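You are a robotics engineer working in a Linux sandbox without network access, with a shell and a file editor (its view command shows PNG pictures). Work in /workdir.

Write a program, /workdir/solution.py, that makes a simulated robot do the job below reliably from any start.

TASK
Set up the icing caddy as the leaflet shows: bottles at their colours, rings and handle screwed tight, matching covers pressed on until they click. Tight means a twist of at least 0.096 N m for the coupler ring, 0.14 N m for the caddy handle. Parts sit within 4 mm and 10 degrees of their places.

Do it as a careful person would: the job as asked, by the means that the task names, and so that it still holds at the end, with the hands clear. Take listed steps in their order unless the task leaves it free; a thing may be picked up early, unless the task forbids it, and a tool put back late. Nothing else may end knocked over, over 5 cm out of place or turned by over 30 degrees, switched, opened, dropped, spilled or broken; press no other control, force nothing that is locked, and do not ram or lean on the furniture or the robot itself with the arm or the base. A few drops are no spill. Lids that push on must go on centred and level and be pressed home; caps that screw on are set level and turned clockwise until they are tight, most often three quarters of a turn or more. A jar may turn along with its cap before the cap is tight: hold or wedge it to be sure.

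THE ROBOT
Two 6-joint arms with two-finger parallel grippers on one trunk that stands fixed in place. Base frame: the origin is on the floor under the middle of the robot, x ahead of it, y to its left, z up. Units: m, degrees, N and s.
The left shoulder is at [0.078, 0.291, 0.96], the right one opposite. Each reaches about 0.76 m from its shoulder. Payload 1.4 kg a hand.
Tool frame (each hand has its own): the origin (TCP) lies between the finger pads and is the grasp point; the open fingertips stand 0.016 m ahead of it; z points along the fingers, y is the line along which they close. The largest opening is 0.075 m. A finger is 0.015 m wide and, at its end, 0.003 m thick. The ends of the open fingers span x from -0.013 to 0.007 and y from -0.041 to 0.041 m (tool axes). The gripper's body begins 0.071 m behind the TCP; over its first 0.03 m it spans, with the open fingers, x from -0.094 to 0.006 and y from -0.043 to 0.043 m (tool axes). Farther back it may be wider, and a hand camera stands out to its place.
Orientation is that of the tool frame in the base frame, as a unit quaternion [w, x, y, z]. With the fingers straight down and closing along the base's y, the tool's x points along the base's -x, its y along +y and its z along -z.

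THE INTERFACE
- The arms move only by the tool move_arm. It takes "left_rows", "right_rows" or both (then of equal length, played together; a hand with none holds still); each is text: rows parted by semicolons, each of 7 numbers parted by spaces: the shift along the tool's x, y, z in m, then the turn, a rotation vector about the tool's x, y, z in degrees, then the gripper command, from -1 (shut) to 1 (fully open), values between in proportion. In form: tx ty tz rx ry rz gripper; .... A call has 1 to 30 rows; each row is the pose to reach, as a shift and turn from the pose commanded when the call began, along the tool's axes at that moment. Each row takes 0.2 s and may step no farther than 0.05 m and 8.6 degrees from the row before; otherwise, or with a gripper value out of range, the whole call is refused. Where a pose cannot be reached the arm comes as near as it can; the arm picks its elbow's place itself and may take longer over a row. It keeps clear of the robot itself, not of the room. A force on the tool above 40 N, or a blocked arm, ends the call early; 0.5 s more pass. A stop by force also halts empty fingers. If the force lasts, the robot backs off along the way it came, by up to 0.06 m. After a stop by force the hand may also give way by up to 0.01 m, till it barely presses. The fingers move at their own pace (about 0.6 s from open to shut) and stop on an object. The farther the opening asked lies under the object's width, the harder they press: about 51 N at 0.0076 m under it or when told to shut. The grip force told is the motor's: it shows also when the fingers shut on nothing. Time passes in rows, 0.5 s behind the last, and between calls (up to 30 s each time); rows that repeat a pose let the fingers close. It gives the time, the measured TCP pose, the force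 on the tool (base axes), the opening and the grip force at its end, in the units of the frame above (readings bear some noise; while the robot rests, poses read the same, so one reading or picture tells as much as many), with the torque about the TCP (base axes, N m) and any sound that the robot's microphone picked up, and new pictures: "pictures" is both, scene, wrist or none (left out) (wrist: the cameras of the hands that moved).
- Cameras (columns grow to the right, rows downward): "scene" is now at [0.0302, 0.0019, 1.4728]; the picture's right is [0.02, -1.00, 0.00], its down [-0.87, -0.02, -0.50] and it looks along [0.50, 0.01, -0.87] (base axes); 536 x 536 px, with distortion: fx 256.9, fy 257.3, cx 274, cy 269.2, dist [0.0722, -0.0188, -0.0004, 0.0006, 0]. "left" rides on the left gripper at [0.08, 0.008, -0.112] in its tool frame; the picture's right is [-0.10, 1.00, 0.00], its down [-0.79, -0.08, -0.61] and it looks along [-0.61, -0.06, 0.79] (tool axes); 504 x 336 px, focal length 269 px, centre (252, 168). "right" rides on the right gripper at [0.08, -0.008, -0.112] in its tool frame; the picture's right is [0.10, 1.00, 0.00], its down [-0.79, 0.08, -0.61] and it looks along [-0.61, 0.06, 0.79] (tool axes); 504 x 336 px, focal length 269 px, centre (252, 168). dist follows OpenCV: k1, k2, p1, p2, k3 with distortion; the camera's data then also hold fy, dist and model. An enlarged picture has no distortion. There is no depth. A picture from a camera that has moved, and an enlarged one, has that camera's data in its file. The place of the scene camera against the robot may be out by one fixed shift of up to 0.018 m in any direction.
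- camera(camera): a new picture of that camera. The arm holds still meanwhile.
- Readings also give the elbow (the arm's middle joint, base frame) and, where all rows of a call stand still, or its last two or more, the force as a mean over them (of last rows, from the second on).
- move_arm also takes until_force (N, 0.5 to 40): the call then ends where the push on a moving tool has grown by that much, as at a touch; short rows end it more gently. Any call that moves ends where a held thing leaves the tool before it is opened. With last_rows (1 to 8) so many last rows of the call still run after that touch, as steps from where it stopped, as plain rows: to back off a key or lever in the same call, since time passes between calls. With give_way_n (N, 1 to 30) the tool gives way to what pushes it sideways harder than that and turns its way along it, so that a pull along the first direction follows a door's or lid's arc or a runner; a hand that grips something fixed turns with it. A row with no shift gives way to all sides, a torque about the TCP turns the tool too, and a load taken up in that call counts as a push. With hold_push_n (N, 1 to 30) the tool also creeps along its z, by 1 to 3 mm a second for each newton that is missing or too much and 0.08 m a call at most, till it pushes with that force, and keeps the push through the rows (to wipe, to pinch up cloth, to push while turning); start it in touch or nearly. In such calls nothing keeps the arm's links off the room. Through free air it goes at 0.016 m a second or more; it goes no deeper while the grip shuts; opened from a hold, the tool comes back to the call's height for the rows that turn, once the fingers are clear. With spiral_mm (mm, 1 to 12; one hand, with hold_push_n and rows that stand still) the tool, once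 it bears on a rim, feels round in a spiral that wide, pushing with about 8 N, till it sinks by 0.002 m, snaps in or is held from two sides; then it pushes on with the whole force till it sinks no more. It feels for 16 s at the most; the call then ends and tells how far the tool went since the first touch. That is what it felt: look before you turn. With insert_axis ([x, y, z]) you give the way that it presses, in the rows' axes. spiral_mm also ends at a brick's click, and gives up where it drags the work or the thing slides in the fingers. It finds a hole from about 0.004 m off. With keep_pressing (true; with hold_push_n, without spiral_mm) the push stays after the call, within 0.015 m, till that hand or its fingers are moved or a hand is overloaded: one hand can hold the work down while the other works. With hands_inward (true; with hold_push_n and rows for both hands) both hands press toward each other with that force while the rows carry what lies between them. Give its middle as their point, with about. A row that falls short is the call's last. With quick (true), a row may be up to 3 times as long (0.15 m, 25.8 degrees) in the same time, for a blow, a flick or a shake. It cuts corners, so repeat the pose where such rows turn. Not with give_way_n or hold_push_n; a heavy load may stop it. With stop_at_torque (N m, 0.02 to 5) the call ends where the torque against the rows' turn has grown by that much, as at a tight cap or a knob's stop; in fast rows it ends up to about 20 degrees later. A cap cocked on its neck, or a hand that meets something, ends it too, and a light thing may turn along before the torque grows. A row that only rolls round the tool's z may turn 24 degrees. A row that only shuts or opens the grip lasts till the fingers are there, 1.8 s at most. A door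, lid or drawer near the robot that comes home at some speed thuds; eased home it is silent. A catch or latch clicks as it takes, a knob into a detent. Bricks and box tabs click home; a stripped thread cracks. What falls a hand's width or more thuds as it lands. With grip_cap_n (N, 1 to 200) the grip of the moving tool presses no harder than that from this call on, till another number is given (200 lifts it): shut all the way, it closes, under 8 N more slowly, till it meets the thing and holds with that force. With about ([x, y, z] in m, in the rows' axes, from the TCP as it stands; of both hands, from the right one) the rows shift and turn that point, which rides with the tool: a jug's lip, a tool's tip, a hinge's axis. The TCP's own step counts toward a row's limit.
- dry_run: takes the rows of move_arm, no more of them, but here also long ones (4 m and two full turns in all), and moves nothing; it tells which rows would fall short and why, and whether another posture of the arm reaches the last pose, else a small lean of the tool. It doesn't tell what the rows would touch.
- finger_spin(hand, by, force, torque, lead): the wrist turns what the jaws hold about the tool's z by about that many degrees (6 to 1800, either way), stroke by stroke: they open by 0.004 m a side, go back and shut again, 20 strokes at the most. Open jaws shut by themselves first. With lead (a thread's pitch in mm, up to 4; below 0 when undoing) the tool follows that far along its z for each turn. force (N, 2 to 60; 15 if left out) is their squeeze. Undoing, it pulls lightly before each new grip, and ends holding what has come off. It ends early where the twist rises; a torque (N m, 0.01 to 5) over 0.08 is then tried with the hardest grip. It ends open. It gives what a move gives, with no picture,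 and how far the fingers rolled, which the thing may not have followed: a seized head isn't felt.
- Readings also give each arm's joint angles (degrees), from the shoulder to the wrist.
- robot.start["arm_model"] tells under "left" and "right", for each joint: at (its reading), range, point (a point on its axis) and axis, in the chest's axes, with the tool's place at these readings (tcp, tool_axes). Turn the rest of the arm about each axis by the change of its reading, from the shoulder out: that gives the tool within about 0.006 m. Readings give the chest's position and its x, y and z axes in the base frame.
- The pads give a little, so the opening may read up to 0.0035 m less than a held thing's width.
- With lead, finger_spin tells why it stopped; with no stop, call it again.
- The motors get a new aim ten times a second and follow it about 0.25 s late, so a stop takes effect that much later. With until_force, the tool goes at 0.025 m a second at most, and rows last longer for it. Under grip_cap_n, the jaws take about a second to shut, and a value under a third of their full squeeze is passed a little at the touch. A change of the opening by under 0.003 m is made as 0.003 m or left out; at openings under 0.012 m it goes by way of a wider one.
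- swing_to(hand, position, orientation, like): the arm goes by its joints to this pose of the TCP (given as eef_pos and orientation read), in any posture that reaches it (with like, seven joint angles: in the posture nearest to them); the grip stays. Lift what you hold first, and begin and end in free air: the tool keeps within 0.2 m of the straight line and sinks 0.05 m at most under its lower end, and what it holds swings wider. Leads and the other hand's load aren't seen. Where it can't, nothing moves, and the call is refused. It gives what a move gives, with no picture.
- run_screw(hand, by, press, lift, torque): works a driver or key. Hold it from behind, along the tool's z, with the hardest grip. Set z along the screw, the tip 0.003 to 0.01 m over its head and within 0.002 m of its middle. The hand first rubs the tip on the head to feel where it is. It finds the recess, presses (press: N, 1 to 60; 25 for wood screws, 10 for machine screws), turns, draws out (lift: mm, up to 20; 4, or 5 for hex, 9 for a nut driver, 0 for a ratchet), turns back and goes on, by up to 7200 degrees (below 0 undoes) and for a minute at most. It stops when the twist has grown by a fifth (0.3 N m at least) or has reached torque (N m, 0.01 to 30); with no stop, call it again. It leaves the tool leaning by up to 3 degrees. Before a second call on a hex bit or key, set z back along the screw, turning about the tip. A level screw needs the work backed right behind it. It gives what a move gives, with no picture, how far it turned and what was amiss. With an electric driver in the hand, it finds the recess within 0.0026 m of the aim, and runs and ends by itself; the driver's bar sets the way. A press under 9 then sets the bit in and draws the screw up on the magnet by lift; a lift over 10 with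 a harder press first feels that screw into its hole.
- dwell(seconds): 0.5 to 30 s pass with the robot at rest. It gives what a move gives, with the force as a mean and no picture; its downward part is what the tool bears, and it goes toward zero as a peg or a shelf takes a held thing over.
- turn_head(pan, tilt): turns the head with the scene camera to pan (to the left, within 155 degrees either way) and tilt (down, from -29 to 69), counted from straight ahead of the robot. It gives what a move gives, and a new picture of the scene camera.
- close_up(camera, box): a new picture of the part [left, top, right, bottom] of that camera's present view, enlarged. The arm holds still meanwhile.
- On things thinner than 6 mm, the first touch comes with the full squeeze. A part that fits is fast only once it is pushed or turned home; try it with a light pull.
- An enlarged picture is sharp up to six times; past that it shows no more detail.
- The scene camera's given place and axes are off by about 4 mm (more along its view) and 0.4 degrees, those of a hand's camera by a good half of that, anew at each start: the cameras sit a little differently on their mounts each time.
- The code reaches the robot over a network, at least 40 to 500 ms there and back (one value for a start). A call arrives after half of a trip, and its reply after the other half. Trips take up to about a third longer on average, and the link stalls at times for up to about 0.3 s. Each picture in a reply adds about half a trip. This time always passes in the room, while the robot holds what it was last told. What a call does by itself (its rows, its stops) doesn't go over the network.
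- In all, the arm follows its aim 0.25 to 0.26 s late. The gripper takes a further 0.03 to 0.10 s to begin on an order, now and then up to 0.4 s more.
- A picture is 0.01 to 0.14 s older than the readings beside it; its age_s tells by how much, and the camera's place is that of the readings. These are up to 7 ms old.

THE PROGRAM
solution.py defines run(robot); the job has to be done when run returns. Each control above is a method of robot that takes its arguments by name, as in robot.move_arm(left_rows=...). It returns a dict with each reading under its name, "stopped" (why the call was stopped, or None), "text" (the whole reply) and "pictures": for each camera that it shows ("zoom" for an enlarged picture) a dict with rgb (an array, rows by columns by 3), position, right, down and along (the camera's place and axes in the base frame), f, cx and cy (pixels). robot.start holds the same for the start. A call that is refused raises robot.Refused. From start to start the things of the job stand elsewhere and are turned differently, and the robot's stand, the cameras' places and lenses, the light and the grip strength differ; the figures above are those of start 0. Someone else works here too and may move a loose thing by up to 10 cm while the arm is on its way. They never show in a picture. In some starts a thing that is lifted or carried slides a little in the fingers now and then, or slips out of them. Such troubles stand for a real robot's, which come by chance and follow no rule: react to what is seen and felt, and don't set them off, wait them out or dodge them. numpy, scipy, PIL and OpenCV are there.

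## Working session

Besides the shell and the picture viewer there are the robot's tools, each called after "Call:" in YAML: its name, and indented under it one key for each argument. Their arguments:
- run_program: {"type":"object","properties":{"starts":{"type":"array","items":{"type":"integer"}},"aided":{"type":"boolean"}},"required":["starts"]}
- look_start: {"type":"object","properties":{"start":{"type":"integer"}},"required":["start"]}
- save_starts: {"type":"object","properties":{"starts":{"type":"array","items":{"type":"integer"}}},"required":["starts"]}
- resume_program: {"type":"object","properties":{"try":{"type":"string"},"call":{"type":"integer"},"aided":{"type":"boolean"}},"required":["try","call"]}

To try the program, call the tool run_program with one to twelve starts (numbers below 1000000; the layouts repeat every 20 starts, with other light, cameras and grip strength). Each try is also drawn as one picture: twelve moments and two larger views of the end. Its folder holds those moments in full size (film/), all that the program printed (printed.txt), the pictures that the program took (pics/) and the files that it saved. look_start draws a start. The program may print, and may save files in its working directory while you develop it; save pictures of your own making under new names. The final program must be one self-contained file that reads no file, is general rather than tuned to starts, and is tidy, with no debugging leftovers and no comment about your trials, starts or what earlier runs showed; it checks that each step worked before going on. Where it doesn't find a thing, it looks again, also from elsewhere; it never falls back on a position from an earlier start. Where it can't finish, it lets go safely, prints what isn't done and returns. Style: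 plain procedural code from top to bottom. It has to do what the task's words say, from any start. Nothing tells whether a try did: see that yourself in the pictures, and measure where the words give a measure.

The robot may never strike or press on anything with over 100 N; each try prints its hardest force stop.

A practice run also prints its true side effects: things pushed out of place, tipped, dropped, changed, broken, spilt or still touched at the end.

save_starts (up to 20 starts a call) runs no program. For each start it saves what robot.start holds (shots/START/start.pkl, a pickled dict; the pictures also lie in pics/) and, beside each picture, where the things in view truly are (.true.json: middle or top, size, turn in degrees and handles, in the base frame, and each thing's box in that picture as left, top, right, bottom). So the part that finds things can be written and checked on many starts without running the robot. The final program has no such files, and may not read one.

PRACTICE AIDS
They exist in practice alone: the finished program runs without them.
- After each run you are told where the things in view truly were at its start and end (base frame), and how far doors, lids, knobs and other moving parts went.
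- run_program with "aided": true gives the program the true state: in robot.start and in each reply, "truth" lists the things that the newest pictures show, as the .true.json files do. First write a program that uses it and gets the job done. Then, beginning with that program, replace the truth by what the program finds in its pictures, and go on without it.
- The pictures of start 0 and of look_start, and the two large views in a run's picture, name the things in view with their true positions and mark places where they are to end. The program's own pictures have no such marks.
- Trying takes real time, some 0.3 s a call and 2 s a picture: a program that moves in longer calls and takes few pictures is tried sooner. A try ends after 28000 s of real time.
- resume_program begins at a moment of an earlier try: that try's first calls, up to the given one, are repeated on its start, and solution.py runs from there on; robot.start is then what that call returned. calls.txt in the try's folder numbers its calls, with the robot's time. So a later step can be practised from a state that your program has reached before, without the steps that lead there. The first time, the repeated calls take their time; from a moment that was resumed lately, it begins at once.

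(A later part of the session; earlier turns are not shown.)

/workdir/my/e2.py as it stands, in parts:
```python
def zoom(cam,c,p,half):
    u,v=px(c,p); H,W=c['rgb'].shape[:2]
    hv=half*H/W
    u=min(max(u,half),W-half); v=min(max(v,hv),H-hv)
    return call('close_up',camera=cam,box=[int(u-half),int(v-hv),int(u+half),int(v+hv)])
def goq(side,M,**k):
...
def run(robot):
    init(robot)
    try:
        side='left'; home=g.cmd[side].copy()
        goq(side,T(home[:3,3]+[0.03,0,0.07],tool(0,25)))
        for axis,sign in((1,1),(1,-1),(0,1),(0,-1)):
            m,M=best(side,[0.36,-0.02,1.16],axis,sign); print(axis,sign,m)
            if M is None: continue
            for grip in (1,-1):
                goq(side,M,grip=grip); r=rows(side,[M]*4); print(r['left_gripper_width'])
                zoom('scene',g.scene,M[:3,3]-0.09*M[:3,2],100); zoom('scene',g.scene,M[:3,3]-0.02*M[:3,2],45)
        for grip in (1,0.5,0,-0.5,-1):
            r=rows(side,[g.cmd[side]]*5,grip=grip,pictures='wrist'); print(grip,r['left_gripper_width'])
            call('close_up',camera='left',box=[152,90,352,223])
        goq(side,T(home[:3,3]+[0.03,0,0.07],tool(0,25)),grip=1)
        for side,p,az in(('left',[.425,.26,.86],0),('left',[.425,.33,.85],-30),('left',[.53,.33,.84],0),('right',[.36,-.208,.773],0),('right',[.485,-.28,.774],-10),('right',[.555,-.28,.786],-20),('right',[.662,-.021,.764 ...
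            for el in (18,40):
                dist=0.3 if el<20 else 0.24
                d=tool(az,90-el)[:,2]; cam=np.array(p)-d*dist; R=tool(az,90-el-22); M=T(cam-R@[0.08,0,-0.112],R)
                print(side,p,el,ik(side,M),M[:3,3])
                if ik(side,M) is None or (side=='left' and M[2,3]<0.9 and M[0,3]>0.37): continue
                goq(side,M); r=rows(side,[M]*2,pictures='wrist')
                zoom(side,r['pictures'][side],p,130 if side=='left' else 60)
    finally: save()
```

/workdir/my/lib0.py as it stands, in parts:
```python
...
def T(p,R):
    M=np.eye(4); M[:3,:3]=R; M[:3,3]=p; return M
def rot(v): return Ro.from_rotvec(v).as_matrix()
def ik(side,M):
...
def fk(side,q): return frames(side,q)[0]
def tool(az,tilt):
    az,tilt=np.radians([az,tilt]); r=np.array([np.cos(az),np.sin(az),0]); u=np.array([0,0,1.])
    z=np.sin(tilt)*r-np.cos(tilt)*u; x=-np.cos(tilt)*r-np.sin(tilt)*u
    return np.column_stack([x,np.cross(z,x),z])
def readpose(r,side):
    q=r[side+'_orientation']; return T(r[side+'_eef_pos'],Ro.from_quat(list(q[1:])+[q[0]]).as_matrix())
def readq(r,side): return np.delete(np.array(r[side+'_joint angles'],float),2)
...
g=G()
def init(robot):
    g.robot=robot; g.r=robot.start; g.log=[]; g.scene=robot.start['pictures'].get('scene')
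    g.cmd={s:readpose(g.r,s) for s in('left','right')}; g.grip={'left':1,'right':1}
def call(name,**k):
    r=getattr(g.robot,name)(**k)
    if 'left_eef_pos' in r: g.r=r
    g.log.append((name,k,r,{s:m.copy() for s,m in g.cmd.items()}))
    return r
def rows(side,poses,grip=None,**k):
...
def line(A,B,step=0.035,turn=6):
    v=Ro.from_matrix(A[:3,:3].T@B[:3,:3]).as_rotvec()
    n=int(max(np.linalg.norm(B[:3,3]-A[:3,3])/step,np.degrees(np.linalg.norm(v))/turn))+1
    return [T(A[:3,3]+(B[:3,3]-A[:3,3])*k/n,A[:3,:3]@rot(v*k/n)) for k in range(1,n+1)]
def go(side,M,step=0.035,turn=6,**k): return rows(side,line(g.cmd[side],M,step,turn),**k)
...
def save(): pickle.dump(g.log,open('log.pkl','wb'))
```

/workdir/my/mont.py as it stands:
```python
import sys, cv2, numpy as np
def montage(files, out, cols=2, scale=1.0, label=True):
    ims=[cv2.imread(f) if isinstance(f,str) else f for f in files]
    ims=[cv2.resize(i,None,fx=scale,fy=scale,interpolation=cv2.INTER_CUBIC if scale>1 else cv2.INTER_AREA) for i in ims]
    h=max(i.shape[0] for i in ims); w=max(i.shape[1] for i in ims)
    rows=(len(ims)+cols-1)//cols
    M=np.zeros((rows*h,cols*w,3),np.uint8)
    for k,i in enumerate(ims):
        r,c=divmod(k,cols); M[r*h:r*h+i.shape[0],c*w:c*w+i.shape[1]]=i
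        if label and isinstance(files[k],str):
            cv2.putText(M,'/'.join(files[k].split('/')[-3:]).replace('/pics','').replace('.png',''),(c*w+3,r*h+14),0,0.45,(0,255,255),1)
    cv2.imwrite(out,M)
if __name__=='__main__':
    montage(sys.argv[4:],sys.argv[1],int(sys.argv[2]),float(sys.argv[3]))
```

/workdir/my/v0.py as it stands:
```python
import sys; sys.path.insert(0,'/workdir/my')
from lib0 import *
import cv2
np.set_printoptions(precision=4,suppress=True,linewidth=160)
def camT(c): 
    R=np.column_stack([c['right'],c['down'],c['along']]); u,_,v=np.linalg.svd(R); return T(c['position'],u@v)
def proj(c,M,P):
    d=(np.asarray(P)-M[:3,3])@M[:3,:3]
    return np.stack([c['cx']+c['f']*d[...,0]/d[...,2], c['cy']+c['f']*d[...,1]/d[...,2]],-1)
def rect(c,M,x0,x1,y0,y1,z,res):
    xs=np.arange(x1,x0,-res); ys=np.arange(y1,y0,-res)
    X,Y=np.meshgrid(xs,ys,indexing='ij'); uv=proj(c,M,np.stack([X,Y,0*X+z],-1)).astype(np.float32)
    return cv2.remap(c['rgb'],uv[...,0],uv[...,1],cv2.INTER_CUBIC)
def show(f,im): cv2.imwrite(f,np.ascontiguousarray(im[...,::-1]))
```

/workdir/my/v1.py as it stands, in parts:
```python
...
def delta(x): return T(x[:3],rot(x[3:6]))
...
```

```bash
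cd /workdir; cat > my/t.py <<'EOF'
from v1 import *
L=pickle.load(open('runs/006_start1/log.pkl','rb'))
base=set(L[0][2])
for i in (39,57):
    r=L[i][2]; print(i,{k:r[k] for k in r if k not in base}, [l for l in r['text'].split('\n') if l.split(':')[0] not in base])
keys={}
for i,(n,k,r,cmd) in enumerate(L):
    for a in r: keys.setdefault(a,i)
print([k for k in keys if k not in base])
# part profiles
def rect3(c,M,o,ax,ay,x0,x1,y0,y1,res):
    X,Y=np.meshgrid(np.arange(x0,x1,res),np.arange(y1,y0,-res)); uv=proj(c,M,o+X[...,None]*ax+Y[...,None]*ay).astype(np.float32)
    im=cv2.remap((np.clip((c['rgb']/255.)**0.6,0,1)*255).astype(np.uint8),uv[...,0],uv[...,1],cv2.INTER_CUBIC)
    for v in np.arange(np.ceil(x0*50)/50,x1,.02):
        u=int(round((v-x0)/res)); im[::6,min(u,im.shape[1]-1)]=(255,0,0); cv2.putText(im,f'{v*1000:.0f}',(u+2,12),0,.4,(255,0,0))
    for v in np.arange(np.ceil(y0*50)/50,y1,.02):
        u=int(round((y1-v)/res)); im[min(u,im.shape[0]-1),::6]=(255,0,0); cv2.putText(im,f'{v*1000:.0f}',(2,u-2),0,.4,(255,0,0))
    return im
Z=[(i,r['pictures']['zoom']) for i,(n,k,r,cmd) in enumerate(L) if n=='close_up' and k['camera']=='scene']
ims=[]
for j,ax in((2,0),(4,1)):
    i,c=Z[j]; r=L[i-1][2]; M=fk('left',readq(r,'left')+[-.05,-.04,.09,-3.85+.2,.09,-1.4]); M[:3,3]+=[-.0084,-.0007,-.0018]
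    C=camT(c); C[:3,3]+=[.485-.4778,.03-.0178,0.008]
    ims.append(rect3(c,C,M[:3,3]-(0.0 if ax==0 else .01)*M[:3,0],M[:3,2],M[:3,ax],-.26,.04,-.13,.11,.0004)[...,::-1])
from mont import montage
montage(ims,'my/a.png',2,1.0)
EOF
python3 my/t.py | cut -c1-900
```

```text
39 {'left hand out of reach, approached as far as the arm can': "row 17 (row 17: the arm would meet the robot's body; short by 0.006 m and 1.0 degrees)"} ["left hand out of reach, approached as far as the arm can: row 17 (row 17: the arm would meet the robot's body; short by 0.006 m and 1.0 degrees)"]
57 {'right hand out of reach, approached as far as the arm can': "row 16 (row 16: the arm would meet the robot's body; short by 0.011 m and 3.0 degrees)", "right joints allow a turn about the tool's z of": [110.0, 0.0]} ["right hand out of reach, approached as far as the arm can: row 16 (row 16: the arm would meet the robot's body; short by 0.011 m and 3.0 degrees)", "right joints allow a turn about the tool's z of: [110.0, 0.0]"]
['left_mean force', 'right_mean force', '2.72 times; it has an f, cx and cy of its own', '5.99 times; it has an f, cx and cy of its own', '6.00 times; it has an f, cx and cy of its own', '2.52 times; it has an f, cx and cy of its own', 'left hand out of reach, approached as far as the arm can', '1.94 times; it has an f, cx and cy of its own', '1.93 times; it has an f, cx and cy of its own', 'right hand out of reach, approached as far as the arm can', "right joints allow a turn about the tool's z of", '4.20 times; it has an f, cx and cy of its own']
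```

View /workdir/my/a.png

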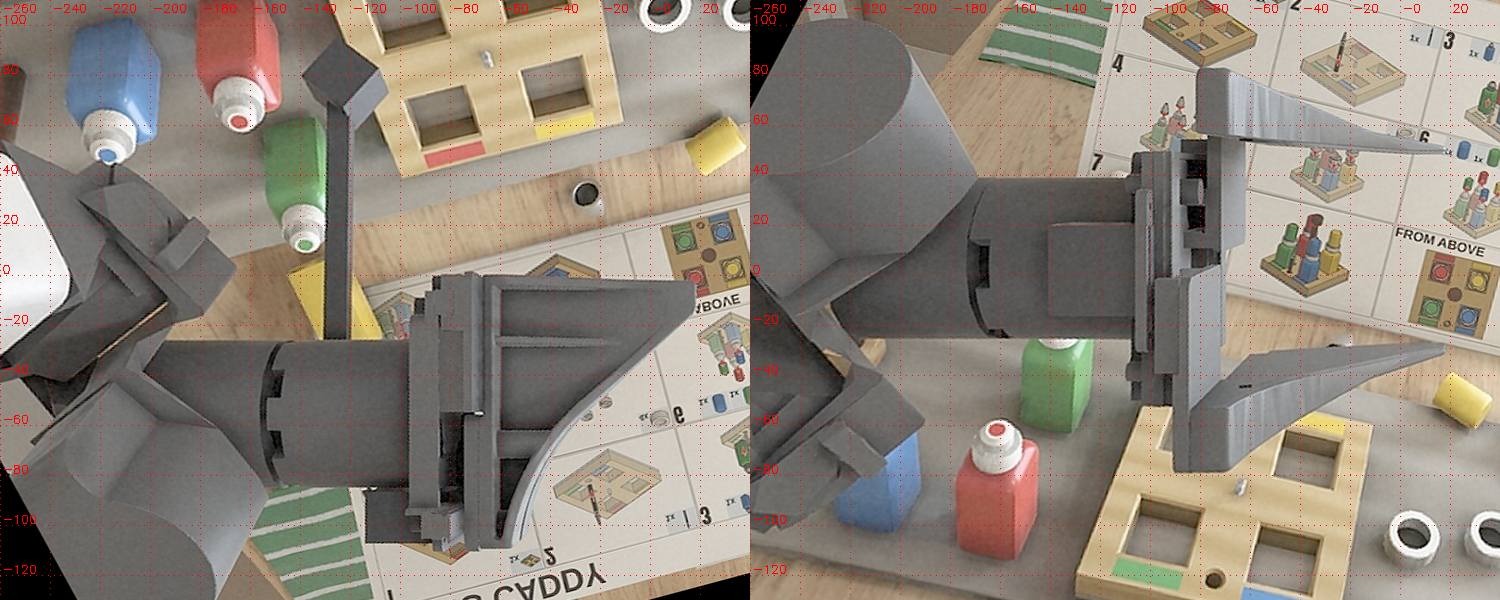

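```bash
cd /workdir
cat > my/e3.py <<'EOF'
def goq(side,M,**k):
    a,b=ik(side,g.cmd[side]),ik(side,M); n=int(abs(b-a).max()/3.5)+1
    return rows(side,[fk(side,a+(b-a)*i/n) for i in range(1,n+1)],**k)
def run(robot):
    init(robot)
    try:
        for side,s in(('left',1),('right',-1)):
            home=g.cmd[side].copy()
            goq(side,T(home[:3,3]+[0.03,0,0.07],tool(0,25)))
            M=T([0.47,0.05*s,0.98],tool(-30*s,35)); goq(side,M); q0=ik(side,M)
            for d in [0,0,.2,.4,.6,.8,1,1.2,1.4,1.6,1.8,2,2,2,1.8,1.6,1.4,1.2,1,.8,.6,.4,.2,0,-.2,-.4,0,0.4,0.8,3,3,0,0]:
                r=rows(side,[fk(side,q0+d)]); 
            call('dwell',seconds=3); call('dwell',seconds=5)
            M=T([0.30,0.14*s,0.82],tool(-30*s,25)); goq(side,T([0.30,0.14*s,1.0],tool(-30*s,25)),grip=-1); go(side,M)
            for dz in list(np.arange(0.035,0.1,0.005))+[0.09,0.08,0.07,0.06,0.05,0]:
                r=rows(side,[T(M[:3,3]-[0,0,dz],M[:3,:3])]*3)
                if r[side+'_contact_force'][2]>30 or r['stopped']: break
            go(side,M); go(side,T([0.30,0.14*s,1.0],tool(-30*s,25))); goq(side,home,grip=1)
    finally: save()
EOF
cat my/lib0.py my/e3.py > solution.py
```

```text
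(no output)
```

Call:
run_program:
  starts: [15]

```text
start 15: the program crashed; ended at 35 s after 34 calls; force stops 0; side effects: none; picture: runs/007_start15/film.png
truly, at the start (base frame, m): red icing bottle middle [0.425, 0.13, 0.821], turned -90.0 degrees; icing tip middle [0.355, -0.067, 0.773], turned -166.0 degrees; yellow icing bottle middle [0.53, 0.21, 0.821], turned -90.0 degrees; icing tip middle [0.653, -0.065, 0.773], turned -50.0 degrees; green icing bottle middle [0.53, 0.13, 0.821], turned -90.0 degrees; icing tip middle [0.382, -0.228, 0.785], turned -43.0 degrees; blue icing bottle middle [0.425, 0.21, 0.821], turned -90.0 degrees; icing tip middle [0.607, -0.196, 0.785], turned 121.0 degrees; tip brush middle [0.53, 0.28, 0.82], turned -90.0 degrees; coupler ring middle [0.485, -0.15, 0.774], turned -90.0 degrees; red tip cover middle [0.78, -0.277, 0.77], turned 167.0 degrees; coupler ring middle [0.485, -0.21, 0.774], turned -90.0 degrees; yellow tip cover middle [0.555, -0.15, 0.786], turned -90.0 degrees; coupler ring middle [0.485, -0.27, 0.774], turned -90.0 degrees; green tip cover middle [0.558, -0.292, 0.781], turned 166.0 degrees; coupler ring middle [0.485, -0.33, 0.774], turned -90.0 degrees
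truly, at the end (base frame, m): red icing bottle middle [0.425, 0.13, 0.821], turned -90.0 degrees; icing tip middle [0.355, -0.067, 0.773], turned -166.0 degrees; yellow icing bottle middle [0.53, 0.21, 0.821], turned -90.0 degrees; icing tip middle [0.653, -0.065, 0.773], turned -50.0 degrees; green icing bottle middle [0.53, 0.13, 0.821], turned -90.0 degrees; icing tip middle [0.382, -0.228, 0.785], turned -43.0 degrees; blue icing bottle middle [0.425, 0.21, 0.821], turned -90.0 degrees; icing tip middle [0.607, -0.196, 0.785], turned 121.0 degrees; tip brush middle [0.53, 0.28, 0.82], turned -90.0 degrees; coupler ring middle [0.485, -0.15, 0.774], turned -90.0 degrees; red tip cover middle [0.78, -0.277, 0.77], turned 167.0 degrees; coupler ring middle [0.485, -0.21, 0.774], turned -90.0 degrees; yellow tip cover middle [0.555, -0.15, 0.786], turned -90.0 degrees; coupler ring middle [0.485, -0.27, 0.774], turned -90.0 degrees; green tip cover middle [0.558, -0.292, 0.781], turned 166.0 degrees; coupler ring middle [0.485, -0.33, 0.774], turned -90.0 degrees
Traceback (most recent call last):
  File "solution.py", line 84, in run
    r=rows(side,[fk(side,q0+d)]);
  File "solution.py", line 61, in rows
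    r=call('move_arm',**{side+'_rows':';'.join(out)},**k)
  File "solution.py", line 49, in call
    r=getattr(g.robot,name)(**k)
Refused: row 1 steps farther than a row can; nothing moved
```

```bash
cd /workdir; sed -i 's/r=rows(side,\[fk(side,q0+d)\]); /r=go(side,fk(side,q0+d))/' my/e3.py; cat my/lib0.py my/e3.py > solution.py
```

```text
(no output)
```

Call:
run_program:
  starts: [15]
  aided: true

```text
start 15: the program ran to its end; ended at 142 s after 100 calls; force stops 0; side effects: none; picture: runs/008_start15/film.png
truly, at the start (base frame, m): red icing bottle middle [0.425, 0.13, 0.821], turned -90.0 degrees; icing tip middle [0.355, -0.067, 0.773], turned -166.0 degrees; yellow icing bottle middle [0.53, 0.21, 0.821], turned -90.0 degrees; icing tip middle [0.653, -0.065, 0.773], turned -50.0 degrees; green icing bottle middle [0.53, 0.13, 0.821], turned -90.0 degrees; icing tip middle [0.382, -0.228, 0.785], turned -43.0 degrees; blue icing bottle middle [0.425, 0.21, 0.821], turned -90.0 degrees; icing tip middle [0.607, -0.196, 0.785], turned 121.0 degrees; tip brush middle [0.53, 0.28, 0.82], turned -90.0 degrees; coupler ring middle [0.485, -0.15, 0.774], turned -90.0 degrees; red tip cover middle [0.78, -0.277, 0.77], turned 167.0 degrees; coupler ring middle [0.485, -0.21, 0.774], turned -90.0 degrees; yellow tip cover middle [0.555, -0.15, 0.786], turned -90.0 degrees; coupler ring middle [0.485, -0.27, 0.774], turned -90.0 degrees; green tip cover middle [0.558, -0.292, 0.781], turned 166.0 degrees; coupler ring middle [0.485, -0.33, 0.774], turned -90.0 degrees
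truly, at the end (base frame, m): red icing bottle middle [0.425, 0.13, 0.821], turned -90.0 degrees; icing tip middle [0.355, -0.067, 0.773], turned -166.0 degrees; yellow icing bottle middle [0.53, 0.21, 0.821], turned -90.0 degrees; icing tip middle [0.653, -0.065, 0.773], turned -50.0 degrees; green icing bottle middle [0.53, 0.13, 0.821], turned -90.0 degrees; icing tip middle [0.382, -0.228, 0.785], turned -43.0 degrees; blue icing bottle middle [0.425, 0.21, 0.821], turned -90.0 degrees; icing tip middle [0.607, -0.196, 0.785], turned 121.0 degrees; tip brush middle [0.53, 0.28, 0.82], turned -90.0 degrees; coupler ring middle [0.485, -0.15, 0.774], turned -90.0 degrees; red tip cover middle [0.78, -0.277, 0.77], turned 167.0 degrees; coupler ring middle [0.485, -0.21, 0.774], turned -90.0 degrees; yellow tip cover middle [0.555, -0.15, 0.786], turned -90.0 degrees; coupler ring middle [0.485, -0.27, 0.774], turned -90.0 degrees; green tip cover middle [0.558, -0.292, 0.781], turned 166.0 degrees; coupler ring middle [0.485, -0.33, 0.774], turned -90.0 degrees
```

```bash
cd /workdir; cat > my/t.py <<'EOF'
from v1 import *
import glob
L=pickle.load(open(sorted(glob.glob('runs/*_start15'))[-1]+'/log.pkl','rb'))
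np.set_printoptions(precision=2,suppress=True,linewidth=200)
side='left'
for i,(n,k,r,cmd) in enumerate(L):
    if 'right_rows' in k: break
    qc=ik(side,cmd[side]); q=ik(side,readpose(r,side))
    if i==1: q0=qc
    if 1<=i<=36: print(i,round(qc[0]-q0[0],1),q-q0,np.array(r[side+'_contact_force']))
    elif i>36: print(i,round(cmd[side][2,3],3),r[side+'_eef_pos'],qc-q,r[side+'_contact_force'],r[side+'_ft_torque'],r['stopped'])
EOF
python3 my/t.py
```

```text
1 0.0 [-0.14 -0.62  0.17  1.31  0.24  0.21] [-3.4  2.2 -0.5]
2 0.0 [-0.14 -0.71  0.38  0.81  0.22  0.18] [-0.7  1.1  0.2]
3 0.0 [-0.14 -0.71  0.36  0.84  0.22  0.18] [-1.   1.2 -0.5]
4 0.2 [ 0.07 -0.48  0.4   0.58  0.3   0.24] [-0.6  0.   0.2]
5 0.4 [ 0.24 -0.29  0.23  0.69  0.47  0.36] [-2.8  1.8 -0.6]
6 0.6 [ 0.28 -0.07  0.17  0.75  0.31  0.38] [1.2 0.6 0.8]
7 0.8 [ 0.56 -0.09  0.81  0.67  0.49  0.41] [ 1.1 -0.8  1. ]
8 1.0 [0.83 0.14 1.02 0.69 1.07 0.89] [-2.   1.3  0.2]
9 1.2 [0.87 0.42 1.16 0.85 0.87 0.8 ] [ 1.5 -0.8  1.4]
10 1.4 [1.04 0.65 1.46 1.09 0.93 0.8 ] [-2.2  0.9 -0.4]
11 1.6 [1.47 0.69 1.81 1.04 1.47 1.34] [0.9 0.1 0.8]
12 1.8 [1.4  0.89 1.91 1.3  1.27 1.36] [-0.1  1.1  0.3]
13 2.0 [1.72 1.23 1.87 1.51 1.45 1.82] [ 2.5 -0.2  0.7]
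14 2.0 [1.75 1.24 1.91 1.47 1.46 1.85] [0.2 0.2 1.4]
15 2.0 [1.76 1.22 1.95 1.44 1.47 1.85] [1.3 0.2 0.6]
16 1.8 [1.72 1.18 2.06 1.37 1.48 1.93] [0.3 0.5 0.6]
17 1.6 [1.67 1.18 2.06 1.37 1.46 1.89] [ 0.5  0.9 -0.2]
18 1.4 [1.48 1.25 1.87 1.47 1.39 1.83] [-0.7  0.1  0.4]
19 1.2 [1.37 1.14 1.98 1.12 1.23 1.38] [ 0.4 -0.7 -0.5]
20 1.0 [1.32 1.17 1.79 1.16 1.27 1.43] [-2.1  1.3 -2.1]
21 0.8 [1.08 1.16 1.73 0.94 1.1  1.2 ] [-1.1 -0.6 -0.8]
22 0.6 [0.95 1.19 1.38 0.89 0.96 0.84] [-0.8 -0.8 -1. ]
23 0.4 [0.59 1.09 0.76 0.61 0.44 0.53] [-0.7  0.5 -1. ]
24 0.2 [0.52 0.95 0.77 0.42 0.54 0.55] [ 0.3 -0.6 -0.7]
25 0.0 [0.32 0.89 0.4  0.46 0.34 0.11] [ 1.4 -1.4  0.2]
26 -0.2 [ 0.04  0.67  0.29  0.46 -0.01  0.16] [-0.8  0.7 -2.3]
27 -0.4 [ 0.01  0.38  0.25 -0.04  0.14 -0.13] [ 0.   0.  -0.4]
28 0.0 [ 0.02  0.34  0.23  0.01  0.   -0.2 ] [ 1.  -0.2  0.3]
29 0.4 [0.28 0.46 0.16 0.07 0.19 0.26] [1.4 0.1 1.2]
30 0.8 [0.64 0.36 1.34 0.07 0.55 0.5 ] [-0.6  1.5 -0.9]
31 3.0 [2.83 2.21 2.62 2.51 2.52 2.65] [ 1.6  0.1 -0.2]
32 3.0 [2.82 2.3  2.53 2.62 2.45 2.55] [0.1 0.2 0.1]
33 0.0 [0.29 0.78 1.43 0.04 0.35 0.26] [ 1.1 -1.1 -0.1]
34 0.0 [0.18 0.8  1.25 0.08 0.35 0.26] [ 1.4 -0.3 -1. ]
35 0.0 [0.17 0.76 1.24 0.03 0.38 0.24] [ 0.6 -0.3 -0.2]
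36 0.0 [0.18 0.73 1.13 0.06 0.44 0.34] [ 0.1  0.5 -0.8]
37 1.0 [0.3038, 0.1386, 1.0017] [ 0.35 -0.48  0.67  0.25  0.37  0.34] [1.5, -0.7, 0.6] [-0.02, -0.04, 0.03] None
38 0.82 [0.3021, 0.1383, 0.8257] [ 0.06  0.82  0.64 -0.91  0.21  0.09] [1.4, -0.6, 1.4] [0.06, 0.05, 0.0] None
39 0.785 [0.3008, 0.1393, 0.7898] [ 0.04  1.08  0.17 -0.84  0.13  0.08] [0.7, -0.2, 1.6] [0.03, 0.05, -0.02] None
40 0.78 [0.3009, 0.139, 0.7843] [ 0.02  0.89  0.28 -0.87  0.16  0.06] [1.3, 0.8, 1.7] [0.04, 0.01, 0.03] None
41 0.775 [0.3017, 0.1387, 0.7793] [ 0.09  0.72  0.58 -1.12  0.2  -0.02] [0.8, 0.4, 1.5] [0.03, 0.0, 0.0] None
42 0.77 [0.3023, 0.1386, 0.7737] [ 0.12  0.56  0.55 -0.83  0.18  0.01] [0.2, -0.3, 1.1] [0.03, 0.07, 0.01] None
43 0.765 [0.3026, 0.1383, 0.772] [ 0.08  1.36  0.68 -1.63  0.15  0.12] [-2.3, 1.8, 10.3] [0.06, 0.1, -0.01] None
44 0.76 [0.3024, 0.1381, 0.7717] [ 0.02  2.53  0.87 -3.    0.12  0.06] [-3.8, 2.3, 17.4] [0.09, 0.13, 0.02] None
45 0.755 [0.3023, 0.1383, 0.7715] [ 0.04  3.78  1.01 -4.39  0.13  0.08] [-7.5, 4.0, 24.9] [0.1, 0.18, 0.02] None
46 0.75 [0.3019, 0.1389, 0.7703] [ 0.06  4.82  1.13 -5.71  0.07  0.08] [-8.3, 6.0, 32.6] [0.13, 0.19, 0.02] None
47 0.82 [0.2977, 0.1419, 0.8175] [ 0.19 -0.22 -0.34 -0.01  0.28  0.24] [0.7, -0.7, -0.8] [-0.02, -0.02, -0.03] None
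48 1.0 [0.3014, 0.1399, 0.9957] [ 0.22 -0.87 -0.09  0.25  0.25  0.39] [0.6, 0.2, -1.9] [-0.05, -0.05, -0.04] None
49 0.993 [0.2859, 0.1687, 0.9935] [-0.36  0.55 -0.52  0.14 -0.46  0.56] [-1.6, 1.7, -1.6] [0.03, -0.02, -0.04] None
```

```bash
cd /workdir; cat > my/e4.py <<'EOF'
def goq(side,M,**k):
    a,b=ik(side,g.cmd[side]),ik(side,M); n=int(abs(b-a).max()/3.5)+1
    return rows(side,[fk(side,a+(b-a)*i/n) for i in range(1,n+1)],**k)
def run(robot):
    init(robot)
    np.set_printoptions(precision=1,suppress=True,linewidth=200)
    side,s='right',-1
    home=g.cmd[side].copy()
    goq(side,T(home[:3,3]+[0.03,0,0.07],tool(0,25)))
    M=T([0.47,0.05*s,0.93],tool(-30*s,35)); goq(side,M)
    def err(r):
        D=readpose(r,side); return np.r_[(D[:3,3]-M[:3,3])*1000,Ro.from_matrix(D[:3,:3]@M[:3,:3].T).as_rotvec(degrees=True)]
    up=T(M[:3,3]+[0,0,.02],M[:3,:3])
    for name,step,extra,k in(('fast',.03,0,{}),('slow',.002,0,{}),('hold',.007,4,{}),('until',.007,0,dict(until_force=20))):
        E=[]
        for i in range(7):
            go(side,up); E.append(err(rows(side,line(up,M,step)+[M]*extra,**k)))
        print(name,np.mean(E,0),np.std(E,0),np.array(E)[:,1],g.r['t'])
    for d in (1e-5,2e-4,6e-4):
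        E=[err(rows(side,[T(M[:3,3]+[0,0,d*(i%2)],M[:3,:3])])) for i in range(10)]
        print(d,np.mean(E,0),np.std(E,0),np.array(E)[:,1])
    for gain in (1,1,1,1):
        go(side,up); r=go(side,M); o=[]
        for i in range(7):
            e=err(r); o.append(np.linalg.norm(e[:3]))
            C=g.cmd[side]; r=rows(side,[T(C[:3,3]-gain*e[:3]/1000,rot(-np.radians(e[3:])*.7)@C[:3,:3])]*2)
        print(np.array(o),e)
EOF
cat my/lib0.py my/e4.py > solution.py
```

```text
(no output)
```

Call:
run_program:
  starts: [15]
  aided: true

```text
start 15: the program ran to its end; ended at 160 s after 124 calls; force stops 0; side effects: none; picture: runs/009_start15/film.png
truly, at the start (base frame, m): red icing bottle middle [0.425, 0.13, 0.821], turned -90.0 degrees; icing tip middle [0.355, -0.067, 0.773], turned -166.0 degrees; yellow icing bottle middle [0.53, 0.21, 0.821], turned -90.0 degrees; icing tip middle [0.653, -0.065, 0.773], turned -50.0 degrees; green icing bottle middle [0.53, 0.13, 0.821], turned -90.0 degrees; icing tip middle [0.382, -0.228, 0.785], turned -43.0 degrees; blue icing bottle middle [0.425, 0.21, 0.821], turned -90.0 degrees; icing tip middle [0.607, -0.196, 0.785], turned 121.0 degrees; tip brush middle [0.53, 0.28, 0.82], turned -90.0 degrees; coupler ring middle [0.485, -0.15, 0.774], turned -90.0 degrees; red tip cover middle [0.78, -0.277, 0.77], turned 167.0 degrees; coupler ring middle [0.485, -0.21, 0.774], turned -90.0 degrees; yellow tip cover middle [0.555, -0.15, 0.786], turned -90.0 degrees; coupler ring middle [0.485, -0.27, 0.774], turned -90.0 degrees; green tip cover middle [0.558, -0.292, 0.781], turned 166.0 degrees; coupler ring middle [0.485, -0.33, 0.774], turned -90.0 degrees
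truly, at the end (base frame, m): red icing bottle middle [0.425, 0.13, 0.821], turned -90.0 degrees; icing tip middle [0.355, -0.067, 0.773], turned -166.0 degrees; yellow icing bottle middle [0.53, 0.21, 0.821], turned -90.0 degrees; icing tip middle [0.653, -0.065, 0.773], turned -50.0 degrees; green icing bottle middle [0.53, 0.13, 0.821], turned -90.0 degrees; icing tip middle [0.382, -0.228, 0.785], turned -43.0 degrees; blue icing bottle middle [0.425, 0.21, 0.821], turned -90.0 degrees; icing tip middle [0.607, -0.196, 0.785], turned 121.0 degrees; tip brush middle [0.53, 0.28, 0.82], turned -90.0 degrees; coupler ring middle [0.485, -0.15, 0.774], turned -90.0 degrees; red tip cover middle [0.78, -0.277, 0.77], turned 167.0 degrees; coupler ring middle [0.485, -0.21, 0.774], turned -90.0 degrees; yellow tip cover middle [0.555, -0.15, 0.786], turned -90.0 degrees; coupler ring middle [0.485, -0.27, 0.774], turned -90.0 degrees; green tip cover middle [0.558, -0.292, 0.781], turned 166.0 degrees; coupler ring middle [0.485, -0.33, 0.774], turned -90.0 degrees
fast [ 1.1  1.   8.8  0.4 -0.8  0.2] [0.3 0.4 1.  0.1 0.1 0. ] [0.1 0.9 0.9 1.3 1.4 1.3 1.2] 20.4
slow [ 0.3  0.5  6.3  0.2 -0.4  0.2] [0.4 0.3 0.7 0.1 0.1 0. ] [ 0.6  0.5  0.8  0.5 -0.2  0.9  0.7] 48.4
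hold [ 0.2  0.9  6.1  0.1 -0.4  0.2] [0.5 0.3 0.9 0.1 0.1 0. ] [0.5 0.3 1.1 1.1 0.8 0.8 1.4] 70.6
until [ 0.1  0.8  5.6  0.1 -0.3  0.2] [0.4 0.5 1.1 0.1 0.1 0.1] [1.1 0.7 1.7 1.  0.7 0.3 0.3] 88.7
1e-05 [-1.3  0.1  3.6 -0.  -0.   0.3] [0.1 0.1 0.2 0.  0.1 0. ] [0.2 0.2 0.2 0.2 0.1 0.1 0.1 0.1 0.1 0. ]
0.0002 [-1.2 -0.2  3.  -0.   0.   0.2] [0.1 0.1 0.2 0.  0.  0. ] [ 0.   0.  -0.2 -0.3 -0.3 -0.3 -0.3 -0.3  0.  -0.3]
0.0006 [-1.2 -0.2  2.5 -0.   0.   0.1] [0.1 0.1 0.1 0.  0.  0. ] [-0.3 -0.3 -0.3 -0.3 -0.1 -0.1 -0.1 -0.1 -0.4 -0.4]
[5.7 0.7 0.4 5.1 1.1 0.7 0.7] [ 0.7  0.   0.1 -0.1  0.1 -0.1]
[2.4 3.3 3.  2.8 2.7 1.7 2.3] [ 0.5  0.7  2.1 -0.  -0.1  0.1]
[2.6 2.6 2.6 1.1 1.3 1.1 0.7] [ 0.4  0.2  0.6  0.1 -0.2  0.2]
[1.8 0.7 0.5 0.5 0.5 0.3 0.9] [ 0.3  0.7  0.5  0.1 -0.3 -0.1]
```

```bash
cd /workdir
cat > my/t.py <<'EOF'
from v1 import *
from mont import montage
L=pickle.load(open('runs/006_start1/log.pkl','rb'))
def rect3(c,M,o,w,h0,h1,res):
    d=o-M[:3,3]; ax=np.cross(d,[0,0,1]); ax/=np.linalg.norm(ax); ay=np.array([0,0,1.])
    X,Y=np.meshgrid(np.arange(-w,w,res),np.arange(h1,h0,-res)); uv=proj(c,M,o+X[...,None]*ax+Y[...,None]*ay).astype(np.float32)
    im=cv2.remap((np.clip((c['rgb']/255.)**0.6,0,1)*255).astype(np.uint8),uv[...,0],uv[...,1],cv2.INTER_CUBIC)
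    for v in np.arange(np.ceil(-w*100)/100,w,.01):
        u=int(round((v+w)/res)); im[::6,min(u,im.shape[1]-1)]=(0,255,255); cv2.putText(im,f'{v*1000:.0f}',(u+2,12),0,.4,(0,255,255))
    for v in np.arange(np.ceil(h0*100)/100,h1,.01):
        u=int(round((h1-v)/res)); im[min(u,im.shape[0]-1),::6]=(0,255,255); cv2.putText(im,f'{v*1000:.0f}',(2,u-2),0,.4,(0,255,255))
    return im[...,::-1]
Z=[(i,r['pictures']['zoom']) for i,(n,k,r,cmd) in enumerate(L) if n=='close_up' and k['camera']=='left'][5:]
U=np.array([1e-3,1e-3,1e-3,.01745,.01745,.01745])
ims=[]
for j,o,w,h1 in((0,[.425,.26,.766],.035,.125),(2,[.425,.26,.766],.035,.125),(2,[.425,.33,.766],.035,.175),(2,[.53,.33,.766],.03,.125),(5,[.53,.33,.766],.03,.125)):
    i,c=Z[j]; r=L[i-1][2]; H=np.linalg.inv(readpose(r,'left'))@camT(r['pictures']['left'])
    M=fk('left',readq(r,'left')+[-.05,-.04,.09,-3.85+.2,.09,-1.4])@H@delta(np.array([-0.76,-0.76,-0.33,-0.42,0.15,0.19])*U); M[:3,3]+=[-.0084,-.0007,-.0018]
    ims.append(rect3(c,M,np.array(o),w,-.015,.175,.0002))
montage(ims,'my/a.png',5,1.0)
EOF
python3 my/t.py
```

```text
(no output)
```

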